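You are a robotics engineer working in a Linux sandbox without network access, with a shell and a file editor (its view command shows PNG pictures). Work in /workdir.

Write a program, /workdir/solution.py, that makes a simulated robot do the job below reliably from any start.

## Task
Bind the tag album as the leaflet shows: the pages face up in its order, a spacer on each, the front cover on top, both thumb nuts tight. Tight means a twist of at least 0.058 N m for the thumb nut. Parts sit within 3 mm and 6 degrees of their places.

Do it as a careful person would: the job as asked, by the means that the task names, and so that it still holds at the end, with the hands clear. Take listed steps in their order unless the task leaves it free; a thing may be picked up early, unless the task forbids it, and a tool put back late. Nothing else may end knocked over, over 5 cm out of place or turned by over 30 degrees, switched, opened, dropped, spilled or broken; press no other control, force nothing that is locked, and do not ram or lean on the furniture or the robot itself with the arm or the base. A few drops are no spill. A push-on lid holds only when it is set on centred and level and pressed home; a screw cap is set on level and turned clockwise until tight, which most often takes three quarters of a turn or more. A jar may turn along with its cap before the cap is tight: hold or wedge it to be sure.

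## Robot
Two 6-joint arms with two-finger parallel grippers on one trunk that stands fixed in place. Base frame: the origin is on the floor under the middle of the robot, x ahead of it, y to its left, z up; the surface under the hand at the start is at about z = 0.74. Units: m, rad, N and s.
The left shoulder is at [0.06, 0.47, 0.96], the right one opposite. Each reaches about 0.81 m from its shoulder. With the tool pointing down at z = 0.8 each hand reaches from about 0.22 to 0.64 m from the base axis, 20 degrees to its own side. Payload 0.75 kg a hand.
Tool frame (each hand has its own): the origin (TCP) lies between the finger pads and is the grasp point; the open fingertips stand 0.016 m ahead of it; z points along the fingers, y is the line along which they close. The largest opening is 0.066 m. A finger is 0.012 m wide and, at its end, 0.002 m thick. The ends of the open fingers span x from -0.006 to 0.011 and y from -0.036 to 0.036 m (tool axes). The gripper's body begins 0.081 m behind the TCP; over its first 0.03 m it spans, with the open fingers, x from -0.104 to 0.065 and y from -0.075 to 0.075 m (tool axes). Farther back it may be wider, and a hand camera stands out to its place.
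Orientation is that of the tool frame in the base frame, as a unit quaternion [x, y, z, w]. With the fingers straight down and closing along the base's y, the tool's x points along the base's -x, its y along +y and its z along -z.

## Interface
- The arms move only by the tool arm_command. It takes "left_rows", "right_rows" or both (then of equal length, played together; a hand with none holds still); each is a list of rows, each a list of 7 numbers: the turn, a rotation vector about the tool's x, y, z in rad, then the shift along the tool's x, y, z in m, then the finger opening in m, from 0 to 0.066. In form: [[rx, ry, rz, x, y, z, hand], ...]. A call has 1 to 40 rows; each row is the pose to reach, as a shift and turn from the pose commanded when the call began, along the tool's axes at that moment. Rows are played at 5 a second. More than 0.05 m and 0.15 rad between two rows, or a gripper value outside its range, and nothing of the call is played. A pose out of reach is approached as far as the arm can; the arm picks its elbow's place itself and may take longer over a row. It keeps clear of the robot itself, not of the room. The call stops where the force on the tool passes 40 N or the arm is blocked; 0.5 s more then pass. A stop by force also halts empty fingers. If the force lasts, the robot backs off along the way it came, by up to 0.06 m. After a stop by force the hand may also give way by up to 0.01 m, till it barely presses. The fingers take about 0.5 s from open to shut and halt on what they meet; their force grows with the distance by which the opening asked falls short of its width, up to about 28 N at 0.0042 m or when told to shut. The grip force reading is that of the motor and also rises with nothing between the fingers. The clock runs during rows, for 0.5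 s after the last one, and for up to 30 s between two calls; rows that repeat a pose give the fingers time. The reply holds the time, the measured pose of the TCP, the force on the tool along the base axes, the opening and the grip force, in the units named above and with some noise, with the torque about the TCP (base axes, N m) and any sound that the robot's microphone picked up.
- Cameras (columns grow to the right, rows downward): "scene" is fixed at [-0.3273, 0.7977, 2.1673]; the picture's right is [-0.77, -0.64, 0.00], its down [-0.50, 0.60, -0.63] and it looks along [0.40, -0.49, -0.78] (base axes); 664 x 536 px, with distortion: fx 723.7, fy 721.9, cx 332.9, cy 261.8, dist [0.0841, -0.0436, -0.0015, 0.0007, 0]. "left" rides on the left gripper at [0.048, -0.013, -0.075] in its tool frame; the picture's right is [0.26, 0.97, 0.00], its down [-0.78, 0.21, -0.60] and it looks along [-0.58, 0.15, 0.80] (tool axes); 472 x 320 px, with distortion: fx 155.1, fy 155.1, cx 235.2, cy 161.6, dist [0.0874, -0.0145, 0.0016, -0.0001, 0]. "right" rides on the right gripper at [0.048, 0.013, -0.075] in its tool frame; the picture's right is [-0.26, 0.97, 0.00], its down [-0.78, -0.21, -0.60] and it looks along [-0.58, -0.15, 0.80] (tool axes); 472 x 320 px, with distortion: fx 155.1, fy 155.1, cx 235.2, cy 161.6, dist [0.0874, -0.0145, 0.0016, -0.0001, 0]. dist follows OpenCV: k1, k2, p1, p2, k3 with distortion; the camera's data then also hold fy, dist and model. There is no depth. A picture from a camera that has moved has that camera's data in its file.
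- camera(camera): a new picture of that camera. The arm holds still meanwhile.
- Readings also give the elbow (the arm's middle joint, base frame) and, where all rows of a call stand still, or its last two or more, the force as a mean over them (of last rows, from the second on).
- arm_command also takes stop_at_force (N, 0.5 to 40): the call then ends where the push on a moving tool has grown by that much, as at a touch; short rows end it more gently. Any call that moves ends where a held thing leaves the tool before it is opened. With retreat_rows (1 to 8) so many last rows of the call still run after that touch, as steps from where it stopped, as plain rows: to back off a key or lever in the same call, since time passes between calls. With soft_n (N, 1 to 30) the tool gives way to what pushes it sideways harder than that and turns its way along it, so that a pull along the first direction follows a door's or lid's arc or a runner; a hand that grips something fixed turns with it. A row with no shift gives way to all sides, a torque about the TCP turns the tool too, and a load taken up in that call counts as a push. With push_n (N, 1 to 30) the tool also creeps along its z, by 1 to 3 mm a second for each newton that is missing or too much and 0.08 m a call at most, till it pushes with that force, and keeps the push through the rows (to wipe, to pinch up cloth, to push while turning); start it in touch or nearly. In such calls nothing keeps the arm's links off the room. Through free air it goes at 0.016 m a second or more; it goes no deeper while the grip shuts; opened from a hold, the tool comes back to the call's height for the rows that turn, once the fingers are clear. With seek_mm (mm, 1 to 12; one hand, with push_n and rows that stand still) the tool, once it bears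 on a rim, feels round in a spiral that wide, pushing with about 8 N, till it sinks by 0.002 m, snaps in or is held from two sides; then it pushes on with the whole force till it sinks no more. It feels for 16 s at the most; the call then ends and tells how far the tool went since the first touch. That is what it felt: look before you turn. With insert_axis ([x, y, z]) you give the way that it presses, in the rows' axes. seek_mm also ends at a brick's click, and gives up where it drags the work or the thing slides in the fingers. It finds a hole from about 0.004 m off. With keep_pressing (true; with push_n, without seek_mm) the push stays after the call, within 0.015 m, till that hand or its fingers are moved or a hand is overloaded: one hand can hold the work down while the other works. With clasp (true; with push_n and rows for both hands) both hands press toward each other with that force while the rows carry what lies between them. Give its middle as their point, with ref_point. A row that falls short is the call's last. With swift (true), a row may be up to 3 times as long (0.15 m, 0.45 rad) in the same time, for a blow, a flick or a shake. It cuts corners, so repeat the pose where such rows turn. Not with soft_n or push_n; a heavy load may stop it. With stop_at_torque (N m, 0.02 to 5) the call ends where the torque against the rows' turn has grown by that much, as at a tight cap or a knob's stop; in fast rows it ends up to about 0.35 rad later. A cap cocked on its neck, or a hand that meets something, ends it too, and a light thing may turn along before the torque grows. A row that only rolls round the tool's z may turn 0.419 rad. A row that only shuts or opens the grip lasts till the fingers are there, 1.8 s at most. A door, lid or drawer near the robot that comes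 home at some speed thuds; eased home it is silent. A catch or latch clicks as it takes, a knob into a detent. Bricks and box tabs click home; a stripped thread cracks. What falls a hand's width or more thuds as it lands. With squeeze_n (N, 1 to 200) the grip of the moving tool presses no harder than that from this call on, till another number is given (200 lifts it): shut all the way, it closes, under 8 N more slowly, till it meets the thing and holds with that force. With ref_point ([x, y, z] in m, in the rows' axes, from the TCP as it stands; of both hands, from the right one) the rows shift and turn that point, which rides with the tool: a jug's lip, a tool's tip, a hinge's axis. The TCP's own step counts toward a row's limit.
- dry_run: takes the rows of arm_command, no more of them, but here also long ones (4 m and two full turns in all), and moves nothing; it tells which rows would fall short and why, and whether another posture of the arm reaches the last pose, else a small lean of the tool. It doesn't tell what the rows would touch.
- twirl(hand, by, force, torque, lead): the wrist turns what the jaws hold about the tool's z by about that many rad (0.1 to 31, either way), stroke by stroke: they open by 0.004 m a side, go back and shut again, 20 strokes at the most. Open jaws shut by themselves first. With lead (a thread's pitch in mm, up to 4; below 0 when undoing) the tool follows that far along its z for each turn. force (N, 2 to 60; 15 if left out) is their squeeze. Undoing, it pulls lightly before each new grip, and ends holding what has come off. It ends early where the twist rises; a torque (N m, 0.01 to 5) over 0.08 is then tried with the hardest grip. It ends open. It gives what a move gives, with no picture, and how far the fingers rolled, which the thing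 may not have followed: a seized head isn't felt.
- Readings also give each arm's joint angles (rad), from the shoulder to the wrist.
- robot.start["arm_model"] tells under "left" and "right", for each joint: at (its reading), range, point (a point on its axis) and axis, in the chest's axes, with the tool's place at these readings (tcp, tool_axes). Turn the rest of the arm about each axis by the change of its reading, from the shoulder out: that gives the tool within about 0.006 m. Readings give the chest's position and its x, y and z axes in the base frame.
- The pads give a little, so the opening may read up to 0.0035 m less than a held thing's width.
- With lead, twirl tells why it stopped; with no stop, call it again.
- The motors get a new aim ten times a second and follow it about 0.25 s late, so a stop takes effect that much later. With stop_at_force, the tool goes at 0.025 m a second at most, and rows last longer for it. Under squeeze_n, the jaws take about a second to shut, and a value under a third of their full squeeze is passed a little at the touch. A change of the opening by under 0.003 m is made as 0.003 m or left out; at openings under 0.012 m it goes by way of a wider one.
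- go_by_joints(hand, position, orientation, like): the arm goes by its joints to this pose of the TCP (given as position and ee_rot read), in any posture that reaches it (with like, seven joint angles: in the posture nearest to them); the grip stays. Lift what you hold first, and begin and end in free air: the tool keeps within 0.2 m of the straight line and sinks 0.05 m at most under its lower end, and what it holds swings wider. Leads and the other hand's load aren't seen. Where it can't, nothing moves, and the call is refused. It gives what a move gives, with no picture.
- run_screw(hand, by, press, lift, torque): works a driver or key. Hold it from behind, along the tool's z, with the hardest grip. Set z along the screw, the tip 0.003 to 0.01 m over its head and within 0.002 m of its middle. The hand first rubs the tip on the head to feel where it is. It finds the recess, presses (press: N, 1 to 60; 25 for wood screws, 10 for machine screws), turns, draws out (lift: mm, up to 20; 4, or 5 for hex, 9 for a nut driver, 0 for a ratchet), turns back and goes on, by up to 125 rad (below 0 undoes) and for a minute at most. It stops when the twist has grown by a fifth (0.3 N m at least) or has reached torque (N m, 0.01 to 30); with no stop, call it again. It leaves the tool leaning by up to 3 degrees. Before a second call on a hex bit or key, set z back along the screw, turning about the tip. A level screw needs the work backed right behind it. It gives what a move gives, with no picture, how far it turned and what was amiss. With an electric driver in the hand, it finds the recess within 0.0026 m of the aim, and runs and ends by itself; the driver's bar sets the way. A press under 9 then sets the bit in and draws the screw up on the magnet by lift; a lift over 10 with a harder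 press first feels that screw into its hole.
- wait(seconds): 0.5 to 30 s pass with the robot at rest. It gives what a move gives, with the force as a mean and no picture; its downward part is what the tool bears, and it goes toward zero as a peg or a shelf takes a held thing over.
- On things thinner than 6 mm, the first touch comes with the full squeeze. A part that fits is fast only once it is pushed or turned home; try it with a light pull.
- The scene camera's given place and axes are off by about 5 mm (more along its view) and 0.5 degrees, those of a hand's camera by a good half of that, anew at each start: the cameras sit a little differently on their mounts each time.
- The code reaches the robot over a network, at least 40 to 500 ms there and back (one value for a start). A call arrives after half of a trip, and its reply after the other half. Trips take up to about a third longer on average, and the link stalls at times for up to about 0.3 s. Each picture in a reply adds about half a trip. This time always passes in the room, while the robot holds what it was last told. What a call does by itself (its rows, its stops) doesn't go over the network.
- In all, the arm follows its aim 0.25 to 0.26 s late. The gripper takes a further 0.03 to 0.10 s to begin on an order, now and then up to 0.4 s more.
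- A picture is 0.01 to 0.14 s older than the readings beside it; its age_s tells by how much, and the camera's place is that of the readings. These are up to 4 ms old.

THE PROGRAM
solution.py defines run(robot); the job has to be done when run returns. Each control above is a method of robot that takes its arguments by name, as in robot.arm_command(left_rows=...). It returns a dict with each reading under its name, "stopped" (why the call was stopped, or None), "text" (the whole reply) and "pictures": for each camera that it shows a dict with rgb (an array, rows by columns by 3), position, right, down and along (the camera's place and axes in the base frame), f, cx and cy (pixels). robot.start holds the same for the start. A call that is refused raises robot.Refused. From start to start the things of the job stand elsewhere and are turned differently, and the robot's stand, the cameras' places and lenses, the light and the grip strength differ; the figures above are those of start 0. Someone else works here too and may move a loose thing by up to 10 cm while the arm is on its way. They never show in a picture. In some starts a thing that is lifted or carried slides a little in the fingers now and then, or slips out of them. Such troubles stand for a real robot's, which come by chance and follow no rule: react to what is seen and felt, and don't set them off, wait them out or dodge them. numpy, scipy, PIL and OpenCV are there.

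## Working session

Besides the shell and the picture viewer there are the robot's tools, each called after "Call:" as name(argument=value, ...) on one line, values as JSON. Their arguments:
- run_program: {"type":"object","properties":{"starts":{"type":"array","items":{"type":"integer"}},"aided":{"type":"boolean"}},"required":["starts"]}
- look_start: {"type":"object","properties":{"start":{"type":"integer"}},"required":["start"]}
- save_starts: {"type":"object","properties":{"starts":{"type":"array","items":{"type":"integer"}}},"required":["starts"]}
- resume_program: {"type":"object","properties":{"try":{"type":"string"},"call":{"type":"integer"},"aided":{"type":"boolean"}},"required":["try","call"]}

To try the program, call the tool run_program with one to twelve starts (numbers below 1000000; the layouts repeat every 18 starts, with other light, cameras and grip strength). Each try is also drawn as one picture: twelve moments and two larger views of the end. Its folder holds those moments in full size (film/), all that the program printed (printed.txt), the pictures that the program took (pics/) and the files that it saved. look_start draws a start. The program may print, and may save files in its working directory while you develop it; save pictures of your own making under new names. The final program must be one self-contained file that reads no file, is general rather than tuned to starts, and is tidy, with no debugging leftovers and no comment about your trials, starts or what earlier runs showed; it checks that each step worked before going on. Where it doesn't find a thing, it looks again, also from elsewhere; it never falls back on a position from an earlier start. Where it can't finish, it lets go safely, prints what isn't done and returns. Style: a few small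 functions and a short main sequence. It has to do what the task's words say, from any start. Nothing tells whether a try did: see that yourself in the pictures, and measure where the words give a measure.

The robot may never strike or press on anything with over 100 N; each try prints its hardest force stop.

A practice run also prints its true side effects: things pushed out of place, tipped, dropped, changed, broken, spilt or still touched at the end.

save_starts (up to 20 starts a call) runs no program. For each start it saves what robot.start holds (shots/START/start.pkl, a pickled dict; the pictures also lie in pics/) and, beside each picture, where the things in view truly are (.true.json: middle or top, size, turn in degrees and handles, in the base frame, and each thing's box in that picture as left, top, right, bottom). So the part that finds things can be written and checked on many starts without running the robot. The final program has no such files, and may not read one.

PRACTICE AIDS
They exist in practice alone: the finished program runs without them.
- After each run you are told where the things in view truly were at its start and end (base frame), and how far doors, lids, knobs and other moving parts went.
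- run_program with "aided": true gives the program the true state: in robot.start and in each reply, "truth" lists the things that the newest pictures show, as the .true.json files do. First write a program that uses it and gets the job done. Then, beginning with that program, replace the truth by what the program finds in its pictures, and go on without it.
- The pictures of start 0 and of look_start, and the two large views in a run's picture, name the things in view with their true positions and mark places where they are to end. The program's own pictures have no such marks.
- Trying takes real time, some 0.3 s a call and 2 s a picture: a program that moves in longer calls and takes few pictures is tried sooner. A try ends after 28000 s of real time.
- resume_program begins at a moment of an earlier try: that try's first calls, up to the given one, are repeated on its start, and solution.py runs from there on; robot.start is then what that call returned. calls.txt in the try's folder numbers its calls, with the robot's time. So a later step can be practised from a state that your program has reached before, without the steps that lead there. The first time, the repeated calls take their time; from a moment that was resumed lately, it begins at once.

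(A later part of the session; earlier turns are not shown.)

```bash
cd /workdir && ls && wc -l src/*.py && cat mk.sh && cat src/a_geo.py src/b_parts.py
```

```text
__pycache__
ba.pkl
ba.py
col.pkl
ctl.py
dbg.py
dev.py
ds.py
fv.py
kin.py
lib.py
main_dev.py
mk.sh
mont.py
pics
plot.py
runs
shots
solution.py
src
start0
t1.py
t1.txt
t10.py
t11.py
t12.py
t13.py
t14.py
t15.py
t16.py
t17.py
t18.py
t19.py
t2.py
t20.py
t21.py
t22.py
t23.py
t24.py
t25.py
t26.py
t27.py
t28.py
t29.py
t3.py
t4.py
t5.py
t6.py
t7.py
t8.py
t9.py
v
vis0.py
   59 src/a_geo.py
   35 src/b_parts.py
  142 src/c_view.py
  167 src/d_arm.py
  146 src/e_world.py
  108 src/f_survey.py
  167 src/g_grasp.py
  107 src/h_bind.py
   12 src/m_dbg.py
  943 total
cat src/[a-m]_*.py > lib.py
from itertools import islice

import cv2
import numpy as np
from numpy.linalg import inv, norm
from scipy.ndimage import map_coordinates
from scipy.spatial import ConvexHull
from scipy.spatial.transform import Rotation

MM = 0.001
TABLE, BOARD, RISER = 0.740, 0.748, 0.756


# ---------------------------------------------------------------- geometry

def pose(shift=(0, 0, 0), turn=(0, 0, 0)):
    T = np.eye(4)
    T[:3, :3] = cv2.Rodrigues(np.array(turn, float))[0]
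    T[:3, 3] = shift
    return T


def flat(x=0.0, y=0.0, z=0.0, yaw=0.0):
    return pose((x, y, z), (0, 0, yaw))


def up(height):
    return pose((0, 0, height))


def nudge(step):
    return pose(step[:3], step[3:])


def twist(T):
    return np.r_[T[:3, 3], Rotation.from_matrix(T[:3, :3]).as_rotvec()]


def carry(T, points):
    return points @ T[:3, :3].T + T[:3, 3]


def heading(T):
    return np.arctan2(T[1, 0], T[0, 0])


def slope(function, size, step=1e-5):
    """Value and numerical Jacobian of a function at zero."""
    value = function(np.zeros(size))
    return value, np.stack([(function(d) - value) / step for d in np.eye(size) * step], -1)


def block(x0, x1, half_width, depth=0.0):
    return np.array([(x, y, z) for x in (x0, x1) for y in (-half_width, half_width) for z in (0, -depth)]) * MM


def lathe(y, *rings):
    angles = np.arange(24) * np.pi / 12
    return np.array([(r * np.cos(a), y + r * np.sin(a), z) for r, z in rings for a in angles]) * MM


# ---------------------------------------------------------------- the parts

class Shape:
    """A part's frame lies on its top face between the holes, with x towards the free end."""

    def __init__(self, body, label=None, holes=True):
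        self.body, self.label = body, label
        self.middle = np.r_[body.mean(0)[:2], 0]
        self.radius = norm(body[:, :2] - self.middle[:2], axis=1).max()
        self.thick = -body[:, 2].min()
        gaps = [lathe(y, (3.5, 0)) for y in (-17, 17) if holes] + ([] if label is None else [label])
        self.pieces = [(body, 1)] + [(gap, -1) for gap in gaps]


PAGE = Shape(block(-10, 116, 29, 2.5), block(14, 76, 23.1))
FRONT = Shape(block(-10, 125, 29, 3), block(17, 122, 26.1))
BACK = Shape(block(-10, 125, 29, 3), block(19.2, 121.1, 24.9), holes=False)
SPACER = Shape(block(-9, 9, 29, 5))
NUT = Shape(lathe(0, (6.5, 0), (9, -3), (9, -13.5)), holes=False)
POST = 0.051
FINGER = np.array([(8.8, 0, 15.7), (8.8, 1.5, 15.7), (-1.15, 0, 15.7), (-1.15, 1.5, 15.7),
                   (14.9, 0, -14), (14.9, 13.7, -14), (-11.15, 2.6, -14), (-11.15, 13.7, -14)]) * MM

# log(red / green), log(blue / green), log brightness over the surroundings
COLOURS = {"pink": (0.33, 0.03, 0.15), "yellow": (0.15, -0.68, 0.03), "green": (-0.16, -0.24, -0.03),
           "blue": (-0.16, 0.15, 0.04), "purple": (0.20, 0.26, 0.05), "teal": (-0.33, -0.04, -0.2),
           "brown": (0.30, -0.20, -0.48), "brass": (0.30, -0.88, -0.45), "white": (0.04, -0.10, 0.3),
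           "board": (0.15, -0.28, 0.15), "table": (0.26, -0.38, -0.05), "black": (0.1, -0.1, -1.6)}


def posts(height):
    """What shows of the posts above a stack of that height, in the back cover's frame."""
    return [(lathe(y, (1.7, POST / MM), (2.5, POST / MM - 0.8), (2.5, max(height / MM, 30))), 1) for y in (-17, 17)]
```

```bash
cd /workdir && cat src/c_view.py src/d_arm.py
```

```text
# ---------------------------------------------------------------- pictures

def fingers(opening):
    return [(FINGER + (0, opening / 2, 0)) * (1, side, 1) for side in (-1, 1)]


class View:
    """One picture of a hand's camera. Poses given to it are in the camera's frame."""

    def __init__(self, shot):
        self.shot, self.screens = shot, []
        self.rgb = np.asarray(shot["rgb"], np.float32)
        light = np.log(cv2.GaussianBlur(self.rgb, (0, 0), 0.6) + 8)
        bright = light.mean(-1)
        lit = (bright > 4.0).astype(np.float32)
        around = cv2.blur(bright * lit + 0.005, (91, 91)) / cv2.blur(lit + 0.001, (91, 91))
        look = np.stack([light[..., 0] - light[..., 1], light[..., 2] - light[..., 1], bright - around], -1)
        scale = np.float32((0.09, 0.1, 0.3))
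        odds = np.float32(list(COLOURS.values())) / scale
        odds = np.moveaxis(look / scale @ odds.T - (odds ** 2).sum(1) / 2, -1, 0)
        odds = np.exp(odds - odds.max(0))
        self.maps = dict(zip(COLOURS, odds / odds.sum(0)))
        self.maps["yellow"] += self.maps["brass"]

    def pixels(self, points):
        depth = np.maximum(points[..., 2], 1e-3)
        x, y = points[..., 0] / depth, points[..., 1] / depth
        k1, k2, p1, p2, k3 = self.shot["dist"]
        r = np.minimum(x * x + y * y, 4.0)
        grow = 1 + r * (k1 + r * (k2 + r * k3))
        return np.stack([self.shot["f"] * (x * grow + 2 * p1 * x * y + p2 * (r + 2 * x * x)) + self.shot["cx"],
                         self.shot["fy"] * (y * grow + p1 * (r + 2 * y * y) + 2 * p2 * x * y) + self.shot["cy"]], -1)

    def screen(self, corners):
        """Notes a convex body that hides what lies behind it."""
        self.screens.append(ConvexHull(corners[:, :2] / corners[:, 2:]).equations)

    def shows(self, points, margin=3):
        rays = points / np.maximum(points[..., 2:], 1e-3)
        at = self.pixels(points)
        free = ((at > margin) & (at < np.array(self.rgb.shape[1::-1]) - margin)).all(-1)
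        for sides in self.screens:
            free &= (rays @ sides.T).max(-1) > margin / self.shot["f"]
        return free

    def sample(self, image, at):
        if image.ndim == 3:
            return np.stack([self.sample(image[..., c], at) for c in range(3)], -1)
        return map_coordinates(image, (at[..., 1], at[..., 0]), order=1, mode="nearest")

    def outline(self, T, piece, sense):
        """Points on the outline of a convex piece, their pixels, and the normals that lead off the part."""
        corners = carry(T, piece)
        rays = corners[:, :2] / np.maximum(corners[:, 2:], 1e-3)
        ring = cv2.convexHull(rays.astype(np.float32), returnPoints=False)[:, 0]
        ring = np.r_[ring, ring[0]]
        length = np.r_[0, np.cumsum(norm(np.diff(rays[ring], axis=0), axis=1))] * self.shot["f"]
        marks = np.linspace(0, length[-1], int(np.clip(length[-1] / 2.5, 8, 160)), endpoint=False)
        points = np.stack([np.interp(marks + np.c_[[-1.5, 0, 1.5]], length, piece[ring, i], period=length[-1])
                           for i in range(3)], -1)
        before, at, after = self.pixels(carry(T, points))
        along = after - before
        smooth = norm(along, axis=1) > 0.92 * (norm(at - before, axis=1) + norm(after - at, axis=1))
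        normals = sense * along[:, ::-1] * (1, -1) / (norm(along, axis=1)[:, None] + 1e-9)
        keep = smooth & self.shows(carry(T, points[1]))
        return points[1][keep], at[keep], normals[keep]

    def edges(self, at, normals, colour, reach):
        """How far along each normal the part's colour ends, and whether there is a clear edge."""
        steps = np.arange(-reach - 2, reach + 2.1, 0.5)
        line = at[:, None] + normals[:, None] * steps[:, None]
        aside = normals[:, None, ::-1] * (0.7, -0.7)
        rgb = (self.sample(self.rgb, line + aside) + self.sample(self.rgb, line - aside)) / 2
        like = self.sample(self.maps[colour], line)
        jump = norm(rgb[:, 5:-1] - rgb[:, 1:-5], axis=-1)
        inner = jump[:, 1:-1]
        worth = np.sqrt(inner) * (0.3 + np.maximum(like[:, :-8] - like[:, 8:], -0.25))
        worth *= (inner >= jump[:, :-2]) * (inner >= jump[:, 2:]) * np.exp(-0.5 * (steps[4:-4] / reach) ** 2)
        rows, best = np.arange(len(at)), worth.argmax(1)
        a, b, c = (jump[rows, best + k] for k in range(3))
        offset = steps[4:-4][best] + 0.25 * (c - a) / np.maximum(2 * b - a - c, 1e-3)
        return offset, (worth[rows, best] > 0) & (b > 10)

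    def fit(self, T, pieces, colour, prior, spread, reaches=(4, 3, 2, 2)):
        """Lays outlines on the picture's edges. Gives the pose, what the edges alone tell, and their support."""
        for reach in reaches:
            points, at, normals = (np.concatenate(p) for p in zip(*(self.outline(T, *piece) for piece in pieces)))
            if len(points) < 8:
                return None
            offset, clear = self.edges(at, normals, colour, reach)
            J = slope(lambda d: (self.pixels(carry(T @ nudge(d), points)) * normals).sum(1), 6)[1]
            step, firm = np.zeros(6), inv(spread)
            for scale in (reach, reach / 2, reach / 4, reach / 4):
                weight = clear / (1 + ((offset - J @ step) / scale) ** 2) / 0.7 ** 2
                known, pull = J.T @ (J * weight[:, None]), J.T @ (weight * offset)
                step = np.linalg.solve(known + firm, pull + firm @ twist(inv(T) @ prior))
            T = T @ nudge(step)
        good = clear & (np.abs(offset - J @ step) < 0.9)
        self.last = (at + normals * offset[:, None], at + normals * (J @ step)[:, None], good, normals, points)
        return T, known, pull - known @ step, good.mean()


def match(sights, shape, colour, reach, swing, taken=()):
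    """The shift (within reach along x and y) and turn (within swing) that best lay a shape on its colour.

    Each sight is a picture with the same unshifted pose as it lies before that camera. Taken are bodies,
    in that pose's frame, that account for the colour where they lie.
    """
    cell = max(np.max(reach) / 250, shape.radius / 50, 0.7 * MM)
    size, span = int((shape.radius + 5 * MM) / cell), (np.ones(2) * reach / cell).astype(int)
    x, y = np.meshgrid(*(np.arange(-size - n, size + n + 1) * cell for n in span))
    plane, total, weights = np.stack([x, y, 0 * x], -1), 0, 1e-6
    for view, T in sights:
        points = carry(T, plane + shape.middle - (0, 0, shape.thick / 2))
        like = view.maps[colour] - (0 if shape.label is None else 0.5 * view.maps["white"])
        weight = view.shows(points, 1) / norm(points, axis=-1) ** 4
        total, weights = total + weight * view.sample(like, view.pixels(points)), weights + weight
    like, window = (total / weights).astype(np.float32), plane[span[1]:-span[1], span[0]:-span[0]]
    for body in taken:
        corners = cv2.convexHull(((body - shape.middle)[:, :2] / cell + span + size).round().astype(np.int32))
        cv2.fillConvexPoly(like, corners, 0)
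    steps = 0 if shape is NUT else int(swing * shape.radius / (2 * cell))
    best = (-np.inf,)
    for yaw in np.arange(-steps, steps + 1) * swing / max(steps, 1):
        scores = cv2.matchTemplate(like, stencil(shape, carry(flat(yaw=-yaw), window)), cv2.TM_CCORR)
        _, score, _, place = cv2.minMaxLoc(scores)
        best = max(best, (score, *(place - span) * cell, yaw))
    score, dx, dy, yaw = best
    return pose(shape.middle) @ flat(dx, dy, 0, yaw) @ pose(-shape.middle), score


def stencil(shape, points):
    """Weights that favour a shape's face and count against its label and its surroundings."""
    def beyond(box):
        return (np.abs(points + shape.middle - box.mean(0)) - np.ptp(box, axis=0) / 2)[..., :2].max(-1)

    out = norm(points, axis=-1) - shape.radius if shape is NUT else beyond(shape.body)
    against = [(out > MM) & (out < 5 * MM)] + ([] if shape.label is None else [beyond(shape.label) < 0])
    face = (out < 0) & ~against[-1]
    return (face / face.sum() - sum(a / a.sum() for a in against) / len(against)).astype(np.float32)


# ---------------------------------------------------------------- the arms

JOINTS, STEERING = [0, 1, 3, 4, 5, 6], [0, 1, 4, 5]
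DROOP = np.array([0, -12, 4, 0, -4, 0]) * 1e-3
FRICTION = np.array([2.5, 17, 8.5, 3, 3.5, 3.5]) * 1e-3
DOWN = np.diag([-1.0, 1, -1, 1])
OPEN = 0.066
# errors of an arm: joint zeros, sag under its weight, local remainder, camera mount
ERRORS = np.r_[0.02, 0.02, 0.02, 0.04, 0.04, 0.05, 0.04, 0.04, 0.05, [0.0012] * 3, [0.005] * 3, [0.003] * 3, [0.005] * 3]
LOCAL = slice(9, 15)


class Trouble(Exception):
    """A step that cannot be done."""


class Arm:
    """Joint readings on one side, true poses on the other, and the errors that lie between them."""

    def __init__(self, robot, side, errors):
        self.robot, self.side, self.errors = robot, side, errors
        start, model = robot.start, robot.start["arm_model"][side]
        self.rest, self.limits, self.axes, self.points = (np.array(model[key])[JOINTS]
                                                          for key in ("at", "range", "axis", "point"))
        self.points += start["chest position"]
        self.axes /= norm(self.axes, axis=1)[:, None]
        self.tool = pose(np.add(model["tcp"], start["chest position"]),
                         Rotation.from_matrix(np.transpose(model["tool_axes"])).as_rotvec())
        self.lead, self.friction, self.grip, self.load = DROOP.copy(), FRICTION.copy(), OPEN, None
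        self.read(start)
        shot = start["pictures"][side]
        lens = pose(shot["position"], Rotation.from_matrix(np.c_[shot["right"], shot["down"], shot["along"]]).as_rotvec())
        self.lens = inv(self.forward(self.q)) @ lens

    def forward(self, q):
        T = np.eye(4)
        for axis, point, angle in zip(self.axes, self.points, q - self.rest):
            joint = pose(turn=axis * angle)
            joint[:3, 3] = point - joint[:3, :3] @ point
            T = T @ joint
        return T @ self.tool

    def hand(self, q=None, errors=None):
        """True pose of the tool."""
        q, e = self.q if q is None else q, self.errors if errors is None else errors
        upper, fore, tool = np.sin(np.cumsum(q[[1, 2, 4]]) + (0.2, 0, 0)) * (0.3, 0.3, 0.2)
        bend = e[:6].copy()
        bend[[1, 2, 4]] += e[6:9] * (upper + 0.6 * fore + 0.25 * tool - 0.35, fore + 0.4 * tool - 0.25, tool)
        T = self.forward(q + bend)
        return pose(T[:3, 3] + e[9:12], e[12:15]) @ pose(-T[:3, 3]) @ T

    def mount(self, errors=None):
        e = self.errors if errors is None else errors
        return pose(e[15:18]) @ self.lens @ pose(turn=e[18:21])

    def before(self, errors=None):
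        """Turns poses in the room into poses before the camera."""
        return inv(self.hand(errors=errors) @ self.mount(errors))

    def held(self):
        """Pose of the held thing in the tool's frame. It is kept as the camera saw it."""
        return self.mount() @ self.load

    def solve(self, goal, q, chain=None):
        chain, q = chain or self.hand, np.array(q, float)
        for _ in range(25):
            miss, J = slope(lambda d: twist(inv(goal) @ chain(q + d)), 6)
            step = np.linalg.solve(J.T @ J + 1e-7 * np.eye(6), J.T @ miss)
            q -= step / max(1, 2 * np.abs(step).max())
            if np.abs(miss).max() < 1e-3:
                break
        return q

    def read(self, reply):
        get = lambda key: reply[f"{self.side}_{key}"]
        told = pose(get("position"), Rotation.from_quat(get("ee_rot")).as_rotvec())
        self.q = self.solve(told, np.array(get("joint angles"))[JOINTS], self.forward)
        self.width, self.reply = get("width"), reply

    def plan(self, goal):
        """Joint readings for a true pose, or None if it is out of comfortable reach."""
        wrist = carry(goal, np.array([0, 0, -0.2])) - self.points[1]
        if norm(wrist) > 0.61:
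            return None
        bearing = np.arctan2(wrist[1], wrist[0]) * self.axes[0, 2]
        seed = np.array([bearing, 0.5, 1.5, 0, 1.1, 0])
        seed[5] = -heading(inv(self.hand(seed)) @ goal)
        q = self.solve(goal, seed)
        q[5] = (q[5] + np.pi) % (2 * np.pi) - np.pi
        inside = (q > self.limits[:, 0] + 0.1).all() and (q < self.limits[:, 1] - 0.1).all()
        return q if inside and q[2] > 0.55 and q[4] > 0.25 and norm(twist(inv(goal) @ self.hand(q))) < 1e-3 else None

    def command(self, rows, **options):
        reply = self.robot.arm_command(**{self.side + "_rows": [[*map(float, row), self.grip] for row in rows]}, **options)
        self.read(reply)
        return reply["stopped"]

    def drive(self, path, pace=0.004):
        """Follows joint readings. Before a joint sets off, its aim takes up the friction that it has to overcome."""
        start, last, lead, way = self.q, self.q, self.lead, np.zeros(6)
        band = self.friction * (1, 0.4 + 0.85 * np.sin(path[-1][1] + 0.2), 1, 1, 1, 1)
        aims = [last + lead]
        for q in path:
            moving = np.abs(q - last) > 4e-4
            way = np.where(moving, np.sign(q - last), way)
            lead, before, last = np.where(moving, DROOP + way * band, lead), last, np.where(moving, q, last)
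            for aim in [before + lead, last + lead][len(aims) > 1:]:
                step = twist(inv(self.forward(aims[-1])) @ self.forward(aim))
                rows = max(norm(step[:3]) / min(0.045, 1.5 * pace), norm(step[3:]) / 0.14)
                aims += list(np.linspace(aims[-1], aim, 2 + int(rows))[1:])
        aims += aims[-1:] * 2
        for first in range(0, len(aims) - 1, 30):
            base = inv(self.forward(aims[first]))
            stopped = self.command([np.roll(twist(base @ self.forward(aim)), 3) for aim in aims[first + 1:first + 31]])
            if stopped:
                self.lead = DROOP.copy()
                return stopped
        turned = (way * (self.lead - DROOP) < 0) & (np.abs(last - start) < 0.1)
        self.friction = np.clip(self.friction + 0.15 * turned * way * (last - self.q), FRICTION * 0.4, FRICTION * 1.8)
        moved = way * (self.q - start) > 1e-3
        self.lead = np.where(moved, lead, np.clip(aims[-1] - self.q, DROOP - band, DROOP + band))
        return None

    def move(self, goal, pace=0.025):
        """Takes the tool to a true pose along a straight line, slowing down towards the end."""
        here, end = self.hand()[:3, 3], self.plan(goal)
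        if end is None:
            raise Trouble(f"the {self.side} hand cannot reach {goal[:3, 3].round(3)}")
        length = norm(goal[:3, 3] - here) + 1e-6
        longest, shares = min(pace / length, 0.12 / (np.abs(end - self.q).max() + 1e-6)), [1.0]
        while shares[0] > 0:
            shares.insert(0, shares[0] - min(longest, 0.003 / length + 0.7 * (1 - shares[0])))
        path = []
        for share in shares[1:]:
            q = self.q + share * (end - self.q)
            T = self.hand(q)
            T[:3, 3] = here + share * (goal[:3, 3] - here)
            path.append(self.solve(T, q))
        return self.drive(path, min(pace, 0.004 + length / 4))

    def settle(self, goal, within=MM, tries=3, pace=0.025):
        """Moves, and corrects what the soft joints leave undone."""
        for _ in range(tries):
            if self.move(goal, pace):
                return False
            miss = twist(inv(goal) @ self.hand())
            if norm(miss[:2]) < within and abs(miss[2]) < 1.5 * within and norm(miss[3:]) < 20 * within:
                return True
        return False

    def miss(self, goal, held, q=None):
        """How far something held is from a level goal: along the room's axes, and about the vertical."""
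        T = self.hand(q) @ held
        return np.r_[T[:3, 3] - goal[:3, 3], heading(T @ inv(goal))]

    def sink(self, goal, held, depth):
        """A short step down that steers towards the line over a goal. The elbow, which sticks, is left alone."""
        miss, J = slope(lambda d: self.miss(goal, held, self.q + d), 6)
        step = np.zeros(6)
        step[STEERING] = np.linalg.solve(J[:, STEERING], -np.r_[0.8 * miss[:2], depth, 0.5 * miss[3]])
        return self.drive([self.q + step])

    def fingers_to(self, opening, squeeze=12):
        self.grip = opening
        self.command(np.zeros((3, 6)), squeeze_n=squeeze)
```

```bash
cd /workdir && cat src/e_world.py src/f_survey.py
```

```text
# ---------------------------------------------------------------- what is known of the room

LYING = [0.03, 0.03, 0.0003, 0.002, 0.002, 0.2]
STRAYED = [0.03, 0.03, 0.006, 0.05, 0.05, 0.2]
PLAY = np.diag([0.0006, 0.0006, 0.0006, 0.01, 0.02, 0.025]) ** 2


class Thing:
    """A part. Once on the posts, it lies at a known height over its base, the back cover."""

    def __init__(self, name, shape, colour):
        self.name, self.shape, self.colour = name, shape, colour
        self.pose, self.slot, self.base, self.height = None, None, self, 0.0

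    def where(self):
        return None if self.base.pose is None else self.base.pose @ up(self.height)


class World:
    """A Kalman filter over both arms' errors and the poses of the things."""

    def __init__(self, robot, things):
        self.robot, self.things, size = robot, things, len(ERRORS)
        self.arms = [Arm(robot, side, np.zeros(size)) for side in ("left", "right")]
        self.stack = [thing for thing in things if thing.shape is BACK]
        self.album = self.stack[0]
        for i, arm in enumerate(self.arms):
            arm.slot, arm.seen_from = np.arange(size) + i * size, arm.q
        for i, thing in enumerate(things):
            thing.slot = np.arange(6) + 2 * size + 6 * i
        self.forget()

    def forget(self):
        self.spread = np.diag(np.r_[ERRORS, ERRORS, np.zeros(6 * len(self.things))] ** 2)
        for thing in self.things:
            thing.pose = None

    def place(self, thing, T, doubt=LYING):
        thing.pose = T
        self.spread[thing.slot] = self.spread[:, thing.slot] = 0
        self.spread[thing.slot, thing.slot] = np.square(doubt)

    def loosen(self, thing, shift, turn):
        self.spread[thing.slot, thing.slot] += np.square([shift, shift, 0, 0, 0, turn])

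    def loose(self):
        return [thing for thing in self.things if thing.pose is not None and thing is not self.album]

    def view(self, arm, shot=None):
        view = View(shot or self.robot.camera(camera=arm.side)["pictures"][arm.side])
        keep, local = np.exp(-0.03 - norm(arm.q - arm.seen_from) / 0.8), arm.slot[LOCAL]
        arm.errors[LOCAL] *= keep
        self.spread[local] *= keep
        self.spread[:, local] *= keep
        self.spread[local, local] += (1 - keep ** 2) * ERRORS[LOCAL] ** 2
        arm.seen_from = arm.q
        for finger in fingers(arm.width):
            view.screen(carry(inv(arm.mount()), np.r_[finger[:4], finger[:4] + 2.2 * (finger[4:] - finger[:4])]))
        return view

    def absorb(self, view, slots, predict, start, pieces, colour, needed, play=1e-10 * np.eye(6), **options):
        """Fits outlines near their predicted pose and, given enough support, learns from the fit."""
        def linear(change):
            T = predict(change)
            H = slope(lambda d: twist(inv(T) @ predict(change + d)), len(slots))[1]
            return T, H, H @ self.spread[np.ix_(slots, slots)] @ H.T + play

        change = np.zeros(len(self.spread))
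        prior, H, spread = linear(change[slots])
        found = view.fit(start, pieces, colour, prior, spread, **options)
        self.last = (found, prior, spread)
        if found is None or found[3] < needed:
            return False
        T, known, pull, _ = found
        for _ in range(3):
            guess, H, spread = linear(change[slots])
            link, damp = self.spread[:, slots] @ H.T, inv(np.eye(6) + known @ spread)
            change = link @ damp @ (pull + known @ (twist(inv(guess) @ T) + H @ change[slots]))
        self.spread -= link @ damp @ known @ link.T
        self.spread = (self.spread + self.spread.T) / 2
        for arm in self.arms:
            arm.errors += change[arm.slot]
        for thing in self.things:
            if thing.pose is not None:
                thing.pose = thing.pose @ nudge(change[thing.slot])
        return True

    def see_fingers(self, arm, view):
        view.screens = []
        return self.absorb(view, arm.slot, lambda d: inv(arm.mount(arm.errors + d)), inv(arm.mount()),
                           [(finger, 1) for finger in fingers(arm.width)], "black", 0.4, reaches=(12, 8, 4, 2, 2))

    def seen(self, arm, thing):
        """The thing's pose before the arm's camera, as a function of changes in the arm's errors and its pose."""
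        def predict(d):
            return arm.before(arm.errors + d[:-6]) @ thing.base.pose @ nudge(d[-6:]) @ up(thing.height)
        return np.r_[arm.slot, thing.base.slot], predict

    def see(self, arm, view, thing, reach=0.012, swing=0.12, steady=False):
        """Looks for a thing close to where it is thought to be. Unless steady, it may have been shifted."""
        T, shape = arm.before() @ thing.where(), thing.shape
        share = in_sight(view, T, shape)
        self.last = None; self.score = (share, 0)
        if share < (0.55 if steady else 0.2):
            return False
        shift, score = match([(view, T)], shape, thing.colour, reach, swing)
        self.score = (share, score)
        if score < 0.3 * share:
            return False
        if not steady:
            self.loosen(thing.base, 0.5 * MM + norm(shift[:2, 3]), 0.01 + abs(heading(shift)))
        options = {} if thing.base is thing else {"play": PLAY}
        return self.absorb(view, *self.seen(arm, thing), T @ shift, shape.pieces, thing.colour, 0.55, **options)

    def see_album(self, arm, view):
        """The top layer tells roughly where the posts are, their own outlines tell it exactly."""
        top = self.stack[-1]
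        ok = self.see(arm, view, top); dbg('top', self, view)
        if not ok:
            return False
        self.absorb(view, *self.seen(arm, self.album), arm.before() @ self.album.pose, posts(top.height), "brass", 0.4,
                    reaches=(3, 2, 2)); dbg('posts', self, view)
        return True

    def search(self, sights, thing, levels, middle=(0.45, 0), reach=(0.22, 0.5), doubt=LYING):
        """Looks for a thing in a whole area, in pictures given with the room as it lies before their cameras."""
        shape, best = thing.shape, (0.4, None)
        others = [other for other in self.things if other.base is not thing.base and other.where() is not None
                  and (other.colour == thing.colour or other.base is self.album)]
        for level in levels:
            start = flat(*middle, level + shape.thick) @ pose(-shape.middle)
            taken = [carry(inv(start) @ other.where(), other.shape.body) for other in others]
            shift, score = match([(view, before @ start) for view, before in sights], shape, thing.colour, reach, np.pi, taken)
            if score > best[0]:
                best = (score, start @ shift @ up(-thing.height))
        self.score = best[0]
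        self.place(thing.base, best[1], doubt)
        return best[1] is not None


def in_sight(view, T, shape):
    """The share of a shape that a picture shows from close enough."""
    points = carry(T, shape.middle + (shape.body - shape.middle) * np.linspace(0.2, 1, 5)[:, None, None])
    return view.shows(points).mean() if points[..., 2].min() > 0.01 and points[..., 2].mean() < 0.33 else 0.0


# ---------------------------------------------------------------- finding the parts

ORDER = ["pink", "yellow", "green", "blue", "purple"]
PARKED = (0.36, 0.34, 0.93, 0)
LOOKOUTS = [(0.36, 0.24, 0.92, 0), (0.47, 0.28, 0.90, 0), (0.45, 0.33, 0.90, -1.57), (0.48, 0.20, 0.89, -1.57),
            (0.42, 0.16, 0.90, 1.2), (0.41, 0.07, 0.90, 0)]


def over(arm, x, y, z, yaw):
    """A pose with the fingers down, given for the left arm and mirrored for the right."""
    side = np.sign(arm.points[0, 1])
    return flat(x, y * side, z, yaw * side) @ DOWN


def park(arm):
    rise(arm, 0.87)
    arm.move(over(arm, *PARKED), pace=0.04)


def rise(arm, height):
    here = arm.hand()
    if here[2, 3] < height - 0.005:
        arm.move(pose((0, 0, height - here[2, 3])) @ here)


def survey(world):
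    """Pictures from several places teach the arms' errors; a second pass over them then finds all parts."""
    sights = []
    for arm in world.arms:
        park(arm)
    for arm in world.arms:
        for lookout in LOOKOUTS:
            arm.settle(over(arm, *lookout), 0.004, 2, pace=0.04)
            sights.append((arm, arm.reply, world.robot.camera(camera=arm.side)["pictures"][arm.side]))
        park(arm)
    learn(world, sights)
    world.boards = [carry(thing.pose, thing.shape.body) for thing in world.loose()]
    world.edge = np.concatenate(world.boards)[:, 0].min() - 0.02


def learn(world, sights):
    now = [arm.reply for arm in world.arms]
    pages = [thing for thing in world.things if thing.shape is PAGE]
    for wanted, reach in ((pages, 0.04), (world.things, 0.015)):
        views = []
        for arm, reply, shot in sights:
            arm.read(reply)
            views.append((world.view(arm, shot), arm.before()))
        world.forget()
        for thing in wanted:
            level = {NUT: BOARD, BACK: TABLE}.get(thing.shape, RISER)
            world.search(views, thing, [level], reach=(0.22, 0.16 if thing.shape is BACK else 0.5))
        for arm, reply, shot in sights:
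            arm.read(reply)
            world.see_fingers(arm, world.view(arm, shot))
            view = world.view(arm, shot)
            for thing in wanted:
                if thing.pose is not None:
                    world.see(arm, view, thing, reach, 0.2, steady=True)
    for arm, reply in zip(world.arms, now):
        arm.read(reply)


def find(world, thing):
    """Searches anew for a thing that is not where it was, from one lookout after another."""
    if thing is world.album:
        thing = [layer for layer in world.stack if layer.shape is not SPACER][-1]
    last = thing.where()
    lookouts = [(arm, over(arm, *lookout)) for arm in world.arms for lookout in LOOKOUTS]
    if last is not None:
        lookouts.sort(key=lambda pair: norm(carry(pair[1], np.array([-0.02, 0, 0.16])) - last[:3, 3]))
    thing.base.pose = None
    lying = thing.base is world.album
    levels = [TABLE + BACK.thick + thing.height - thing.shape.thick] if lying else [TABLE, BOARD, RISER]
    for arm, lookout in lookouts:
        make_way(world, arm)
        arm.grip = OPEN
        arm.settle(lookout, 0.004, 2, pace=0.04)
        view = world.view(arm)
        see_others(world, arm, view)
        found = world.search([(view, arm.before())], thing, levels, lookout[:2, 3], 0.18, LYING if lying else STRAYED)
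        note('find', thing.name, found, world.score)
        if found and world.see(arm, view, thing):
            return
        thing.base.pose = None
    raise Trouble(f"the {thing.name} is nowhere to be seen")


def make_way(world, arm):
    """Parks the other arm and lifts this one clear of everything."""
    for other in world.arms:
        if other is not arm and norm(other.hand()[:3, 3] - over(other, *PARKED)[:3, 3]) > 0.03:
            park(other)
    rise(arm, 0.84)


def see_others(world, arm, view, but=None):
    for thing in world.loose():
        if thing is not but:
            world.see(arm, view, thing, 0.005, 0.06, steady=True)


def parts():
    return ([Thing(colour + " page", PAGE, colour) for colour in ORDER]
            + [Thing("back cover", BACK, "teal"), Thing("front cover", FRONT, "teal")]
            + [Thing("spacer", SPACER, "brown") for _ in ORDER] + [Thing("thumb nut", NUT, "yellow") for _ in range(2)])
```

```bash
cd /workdir && cat src/g_grasp.py src/h_bind.py src/m_dbg.py main_dev.py dev.py
```

```text
# ---------------------------------------------------------------- taking and setting down

def hold_at(x, z, yaw=0.0, lean=0.0, y=0.0, pad=0.003):
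    """A tool pose in a part's frame, with the middle of the fingertips at (x, y, z)."""
    return flat(x, y, z, yaw) @ pose(turn=(0, lean, 0)) @ DOWN @ pose((-pad, 0, -0.0157 - 0.005 * abs(np.sin(lean))))


def grasps(world, thing, final):
    """Tool poses in the thing's frame with the widths they close on, best first. Final ones serve to thread it."""
    shape = thing.shape
    for lean in [0] if final and shape is NUT else [0, 0.15, -0.15, 0.3, -0.3, 0.45, -0.45, 0.6, -0.6]:
        if shape is BACK:
            low = max(0.025, world.stack[-1].height + 0.003)
            yield from ((hold_at(0, low, yaw, lean), 0.039) for yaw in (np.pi, 0))
        elif shape is NUT:
            yield from ((hold_at(0, -0.0105, yaw, lean, pad=0), 0.018) for yaw in np.arange(12) * np.pi / 6)
        elif shape is SPACER:
            yield from ((hold_at(0, -0.007, yaw, lean), 0.058) for yaw in (0, np.pi) if abs(lean) < 0.5)
            yield from ((hold_at(0, -0.007, yaw, lean), 0.018) for yaw in (np.pi / 2, -np.pi / 2) if not final)
        else:
            yield hold_at(0.025, -0.0035 - shape.thick, 0, lean), 0.058
            yield from [] if final else [(hold_at(0.055, -0.0035 - shape.thick, np.pi, lean), 0.058)]


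def reaches(arm, tool, heights=(0, 0.06)):
    return all(arm.plan(up(height) @ tool) is not None for height in heights)


def way(world, thing, start, goal, final):
    """A hand and a grasp that take a thing from one pose to another, or None."""
    arms = sorted(world.arms, key=lambda arm: norm(arm.points[1] - start[:3, 3]))
    turns = [np.eye(4)] + [flat(yaw=np.pi)] * (thing.shape is SPACER)
    for grasp, width in grasps(world, thing, final):
        for arm in arms:
            if reaches(arm, start @ grasp):
                for turn in [flat(yaw=-heading(goal @ grasp @ DOWN))] if thing.shape is NUT else turns:
                    facing = (goal @ turn @ grasp)[:3, 0] @ goal[:3, 0] < 0
                    if (facing or not final or thing.shape is not SPACER) and reaches(arm, goal @ turn @ grasp):
                        return arm, grasp, width, turn
    return None


def spots(world, thing, yaws, near):
    """Free places for a thing on the table between the boards, the nearest first."""
    bodies = world.boards + [carry(other.where(), other.shape.body) for other in world.things
                             if other.base is not thing and other.where() is not None]
    blocked = np.concatenate([rim(body) for body in bodies])
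    grid = [(x, y, yaw) for x in np.arange(0.22, 0.56, 0.01) for y in np.arange(-0.2, 0.2, 0.01) for yaw in yaws]
    for x, y, yaw in sorted(grid, key=lambda place: norm(np.subtract(place, near) * (1, 1, 0.05))):
        spot = flat(x, y, TABLE + thing.shape.thick, yaw)
        own = carry(spot, thing.shape.body)
        if own[:, 0].min() > world.edge and norm(rim(own)[:, None] - blocked, axis=-1).min() > 0.04:
            yield spot


def rim(body):
    ring = body[ConvexHull(body[:, :2]).vertices, :2]
    return np.linspace(ring, np.roll(ring, 1, 0), 1 + 64 // len(ring)).reshape(-1, 2)


def look(world, arm, thing):
    view = world.view(arm)
    if thing is world.album:
        return world.see_album(arm, view)
    found = world.see(arm, view, thing); dbg(thing.name, world, view)
    if found:
        see_others(world, arm, view, thing)
    return found


def in_hand(arm, view, thing):
    """Measures anew how a held thing lies in the fingers, and tells whether it is there."""
    held = arm.held()
    link = slope(lambda d: twist(inv(held) @ nudge(d) @ held), 6)[1]
    doubt = link @ np.diag([0.004, 0.001, 0.003, 0.02, 0.1, 0.02]) ** 2 @ link.T
    best = (0.55, None)
    for pitch in (0, 0.15, -0.15, 0.3, -0.3):
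        T = inv(arm.mount()) @ pose((0.003, 0, 0.011), (0, pitch, 0)) @ pose((-0.003, 0, -0.011)) @ held
        shift, _ = match([(view, T)], thing.shape, thing.colour, 0.012, 0.06)
        found = view.fit(T @ shift, thing.shape.pieces, thing.colour, T, doubt)
        if found and found[3] > best[0]:
            best = (found[3], found[0])
        if best[0] > 0.8:
            break
    note('in hand', thing.name, best[0], None if best[1] is None else twist(inv(arm.load) @ best[1]) * 1e3); dbg('held', None, view)
    if best[1] is not None:
        arm.load = best[1]
        view.screen(carry(arm.load, thing.shape.body))
    return best[1] is not None


def take(world, arm, thing, grasp, width):
    """Closes in on a thing in steps, looking at each, and lifts it. Tells whether it is in the hand."""
    make_way(world, arm)
    arm.grip = min(OPEN, width + 0.02)
    for height, within in ((0.06, 0.004), (0.03, 0.002), (0.013, 0.001), (0, 0.001)):
        for _ in range(4):
            aim = thing.pose @ grasp
            if arm.plan(up(height) @ aim) is None:
                return False
            arm.settle(up(height) @ aim, within, 3, pace=0.025 if height else 0.005)
            if not look(world, arm, thing):
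                return False
            if norm(twist(inv(aim) @ thing.pose @ grasp)[:2]) < 2 * within:
                break
    note('take', thing.name, arm.side, twist(inv(thing.pose @ grasp) @ arm.hand()) * 1e3)
    arm.fingers_to(0.0)
    arm.load = arm.before() @ thing.pose
    note('width', arm.width * 1e3)
    if abs(arm.width - width) < 0.005:
        arm.move(up(0.055) @ arm.hand(), pace=0.01)
        if abs(arm.width - width) < 0.005 and in_hand(arm, world.view(arm), thing):
            world.place(thing, None)
            return True
        arm.move(thing.pose @ grasp, pace=0.01)
    let_go(arm, width + 0.02)
    return False


def let_go(arm, opening=OPEN):
    arm.fingers_to(min(opening, OPEN))
    arm.load = None
    arm.move(up(0.06) @ arm.hand(), pace=0.01)


def lost(world, arm, thing):
    """Notes where a thing left the hand."""
    T = arm.hand() @ arm.held()
    world.place(thing, flat(*T[:2, 3], TABLE + thing.shape.thick, heading(T)), STRAYED)
    let_go(arm)


def set_down(world, arm, thing, spot):
    carried = not arm.move(up(max(0.02, 0.81 - spot[2, 3])) @ spot @ inv(arm.held()))
    if not (carried and in_hand(arm, world.view(arm), thing)):
        return lost(world, arm, thing)
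    arm.settle(up(0.012) @ spot @ inv(arm.held()), 0.002, 2)
    arm.settle(spot @ inv(arm.held()), 0.002, 2, pace=0.004)
    let_go(arm, arm.width + 0.02)
    world.place(thing, spot)


def fetch(world, thing, goal, final):
    """Gets a thing into a hand that reaches the goal with it, if need be by way of a free spot on the table."""
    for _ in range(8):
        if thing.pose is None:
            find(world, thing)
        plan, spot = way(world, thing, thing.pose, goal, final), None
        if plan is None:
            yaws = [0] if thing.shape is NUT else np.arange(-3, 3.1, 0.5)
            for spot in spots(world, thing, yaws, (0.42, 0.1 * np.sign(thing.pose[1, 3]), 0)):
                plan = way(world, thing, spot, goal, final) and way(world, thing, thing.pose, spot, False)
                if plan:
                    break
            else:
                raise Trouble(f"the {thing.name} lies out of reach")
        arm, grasp, width, turn = plan
        note('plan', thing.name, arm.side, width, twist(grasp @ DOWN)[3:], spot is not None and twist(spot))
        if not take(world, arm, thing, grasp, width):
            find(world, thing)
        elif spot is None:
            return arm, turn
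        else:
            set_down(world, arm, thing, spot @ turn)
    raise Trouble(f"the {thing.name} cannot be picked up")


# ---------------------------------------------------------------- binding

BRACE = hold_at(0.108, -0.001, 0, 0.6)


def roles(world, T):
    """The hand on the side of the album's free end, and the other one."""
    return world.arms if heading(T) > 0 else world.arms[::-1]


def handy(world, T):
    """Whether both hands can work on an album that lies at this pose."""
    tools = [T @ hold_at(x, 0.003, 0) for x in (0, 0.043)] + [T @ hold_at(0, 0.04, 0, y=y) for y in (-0.017, 0.017)]
    return all(reaches(arm, tool) for arm in world.arms for tool in tools) and reaches(roles(world, T)[0], T @ BRACE)


def work_site(world):
    """The handy place that the album is most easily brought to."""
    album, sites = world.album, []
    for side in (1, -1):
        free = spots(world, album, side * np.arange(0.7, 1.8, 0.2), (0.3, -0.02 * side, 1.5 * side))
        sites += islice((spot for spot in islice(free, 100) if all(handy(world, pose((0.008, y, 0)) @ spot) for y in (-0.008, 0.008))), 1)
    if not sites:
        raise Trouble("there is no room to work on the album")
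    return min(sites, key=lambda site: (way(world, album, album.pose, site, False) is None) - abs(np.sin(heading(site))))


def lay_out(world):
    """Brings the album to where both hands can work on it."""
    album = world.album
    for _ in range(5):
        if album.pose is None:
            find(world, album)
        if handy(world, album.pose):
            return
        site = work_site(world)
        note('site', twist(site))
        arm, _ = fetch(world, album, site, False)
        set_down(world, arm, album, site)
        if not look(world, arm, album):
            find(world, album)
    raise Trouble("the album cannot be brought within reach")


def aim_at_posts(world, arm, thing, seat):
    """Holds a thing beside the posts and measures both in one picture. Tells whether both are there."""
    for _ in range(4):
        before = world.album.pose
        aim = before @ pose((0.018, 0, 0.005)) @ seat
        if arm.plan(aim @ inv(arm.held())) is None:
            return False
        if norm(arm.hand()[:2, 3] - (aim @ inv(arm.held()))[:2, 3]) > 0.03:
            arm.move(up(0.015) @ aim @ inv(arm.held()))
        arm.settle(aim @ inv(arm.held()), 0.002, 2, pace=0.01)
        view = world.view(arm)
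        if not (in_hand(arm, view, thing) and world.see_album(arm, view)):
            return False
        note('album moved', twist(inv(before) @ world.album.pose) * 1e3)
        if norm(twist(inv(aim) @ arm.hand() @ arm.held())[:3]) + norm(twist(inv(before) @ world.album.pose)[:3]) < 0.006:
            break
    return True


def thread(world, arm, thing, turn):
    """Puts a held part over the posts and lowers it onto the stack."""
    album, seat = world.album, up(POST + thing.shape.thick) @ turn

    def tool(depth):
        return album.pose @ up(-depth) @ seat @ inv(arm.held())

    def miss():
        return twist(inv(album.pose @ seat) @ arm.hand() @ arm.held())

    for _ in range(5):
        if not aim_at_posts(world, arm, thing, seat):
            return False
        arm.settle(tool(-0.003), 0.0004, 5, pace=0.01); note('hover', miss() * 1e3)
        arm.move(tool(0.006), pace=0.003); note('down', miss() * 1e3)
        if not in_hand(arm, world.view(arm), thing):
            return False
        note('depth', miss() * 1e3)
        if miss()[2] < -0.003:
            gap = POST - world.stack[-1].height - max(0.001, carry(inv(arm.held()), np.array([0.003, 0, 0.0157]))[2] * -1 - thing.shape.thick + 0.002)
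            for depth in np.linspace(0.006, gap, 2 + int(gap / 0.018))[1:]:
                arm.move(tool(depth), pace=0.004)
            note('low', gap * 1e3, miss() * 1e3)
            return True
        arm.move(up(0.012) @ arm.hand(), pace=0.004)
    return False


def add_layer(world, thing):
    album = world.album
    for _ in range(4):
        lay_out(world)
        height = world.stack[-1].height + thing.shape.thick
        arm, turn = fetch(world, thing, album.pose @ up(height), True)
        if not thread(world, arm, thing, turn):
            raise Trouble("not threaded")
        let_go(arm)
        thing.base, thing.height = album, height
        world.stack.append(thing)
        if look(world, arm, album):
            return
        raise Trouble("not seated")


TRACE = []
def note(*a):
    f = lambda x: round(float(x), 2) if isinstance(x, (float, np.floating)) else np.round(x, 2 if np.abs(x).max() < 3.2 else 1).tolist() if isinstance(x, np.ndarray) else x
    TRACE.append(' '.join(str(f(x)) for x in a))
def dbg(tag, world, view):
    if world is not None:
        l = world.last
        note('  see', tag, np.array(world.score), l and l[0] and l[0][3], l and l[0] and twist(inv(l[1]) @ l[0][0]) * 1e3)
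    FITS.append((tag, view.shot['rgb'], getattr(view, 'last', None), len(TRACE)))
FITS = []
import sys
sys.path.insert(0,'/workdir')
from dev import *
from lib import *
def run(robot):
    robot=Logged(robot)
    try:
        W=World(robot,parts()); survey(W); snap(W,'survey')
        lay_out(W); snap(W,'laid'); tr(robot)
        T=W.things
        for i,t in enumerate([T[0],T[7],T[1],T[8],T[2],T[9],T[3],T[10],T[4],T[11],T[6]]):
            add_layer(W,t); snap(W,i); tr(robot)
    except Exception: print(traceback.format_exc()[-600:])
    finally: robot.save()
import pickle, numpy as np, traceback, time
import lib
class Logged:
    """Development proxy: records every call and reply."""
    def __init__(s,robot):
        s._r=robot; s.start=robot.start; s.Refused=robot.Refused; s.log=[('start',{},s._clean(robot.start))]; s.n=0
    def _clean(s,r):
        return {k:(v if k!='pictures' else {a:dict(b) for a,b in v.items()}) for k,v in r.items()}
    def __getattr__(s,n):
        if n.startswith('__'): raise AttributeError(n)
        f=getattr(s._r,n)
        def g(**k):
            r=f(**k); c=s._clean(r); s.n+=1
            if r.get('stopped'): lib.note('STOPPED',len(s.log),r['stopped'])
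            s.log.append((n,k,c)); return r
        return g
    def save(s):
        pickle.dump(s.log,open('log.pkl','wb')); pickle.dump(lib.FITS,open('fits.pkl','wb'))
        open('trace.txt','w').write('\n'.join(lib.TRACE)+'\n')
def snap(W,name):
    d=dict(spread=W.spread,boards=W.boards,edge=W.edge,stack=[W.things.index(t) for t in W.stack],start=W.robot.log[0][2],
      things=[(t.pose,W.things.index(t.base),t.height) for t in W.things],
      arms=[{k:v for k,v in a.__dict__.items() if k not in('robot',)} for a in W.arms])
    pickle.dump(d,open(f'snap_{name}.pkl','wb')); lib.note('SNAP',name,'log',len(W.robot.log)-1,'clock',W.robot.log[-1][2].get('clock'))
def restore(robot,path):
    d=pickle.load(open(path,'rb')); robot.start=d['start']; robot.log[0]=('start',{},d['start'])
    W=lib.World(robot,lib.parts()); W.spread,W.boards,W.edge=d['spread'],d['boards'],d['edge']
    W.stack=[W.things[i] for i in d['stack']]
    for t,(p,b,h) in zip(W.things,d['things']): t.pose,t.base,t.height=p,W.things[b],h
    for a,x in zip(W.arms,d['arms']): a.__dict__.update(x)
    return W
def tr(robot,names=('back cover',)):
    T=robot.log[-1][2].get('truth') or []
    lib.note('   TRUTH',[(t['name'][-6:],t['centre'],t['yaw'],t['tilt']) for t in T if abs(t['centre'][1])<0.13 and 'board' not in t['name']])
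```

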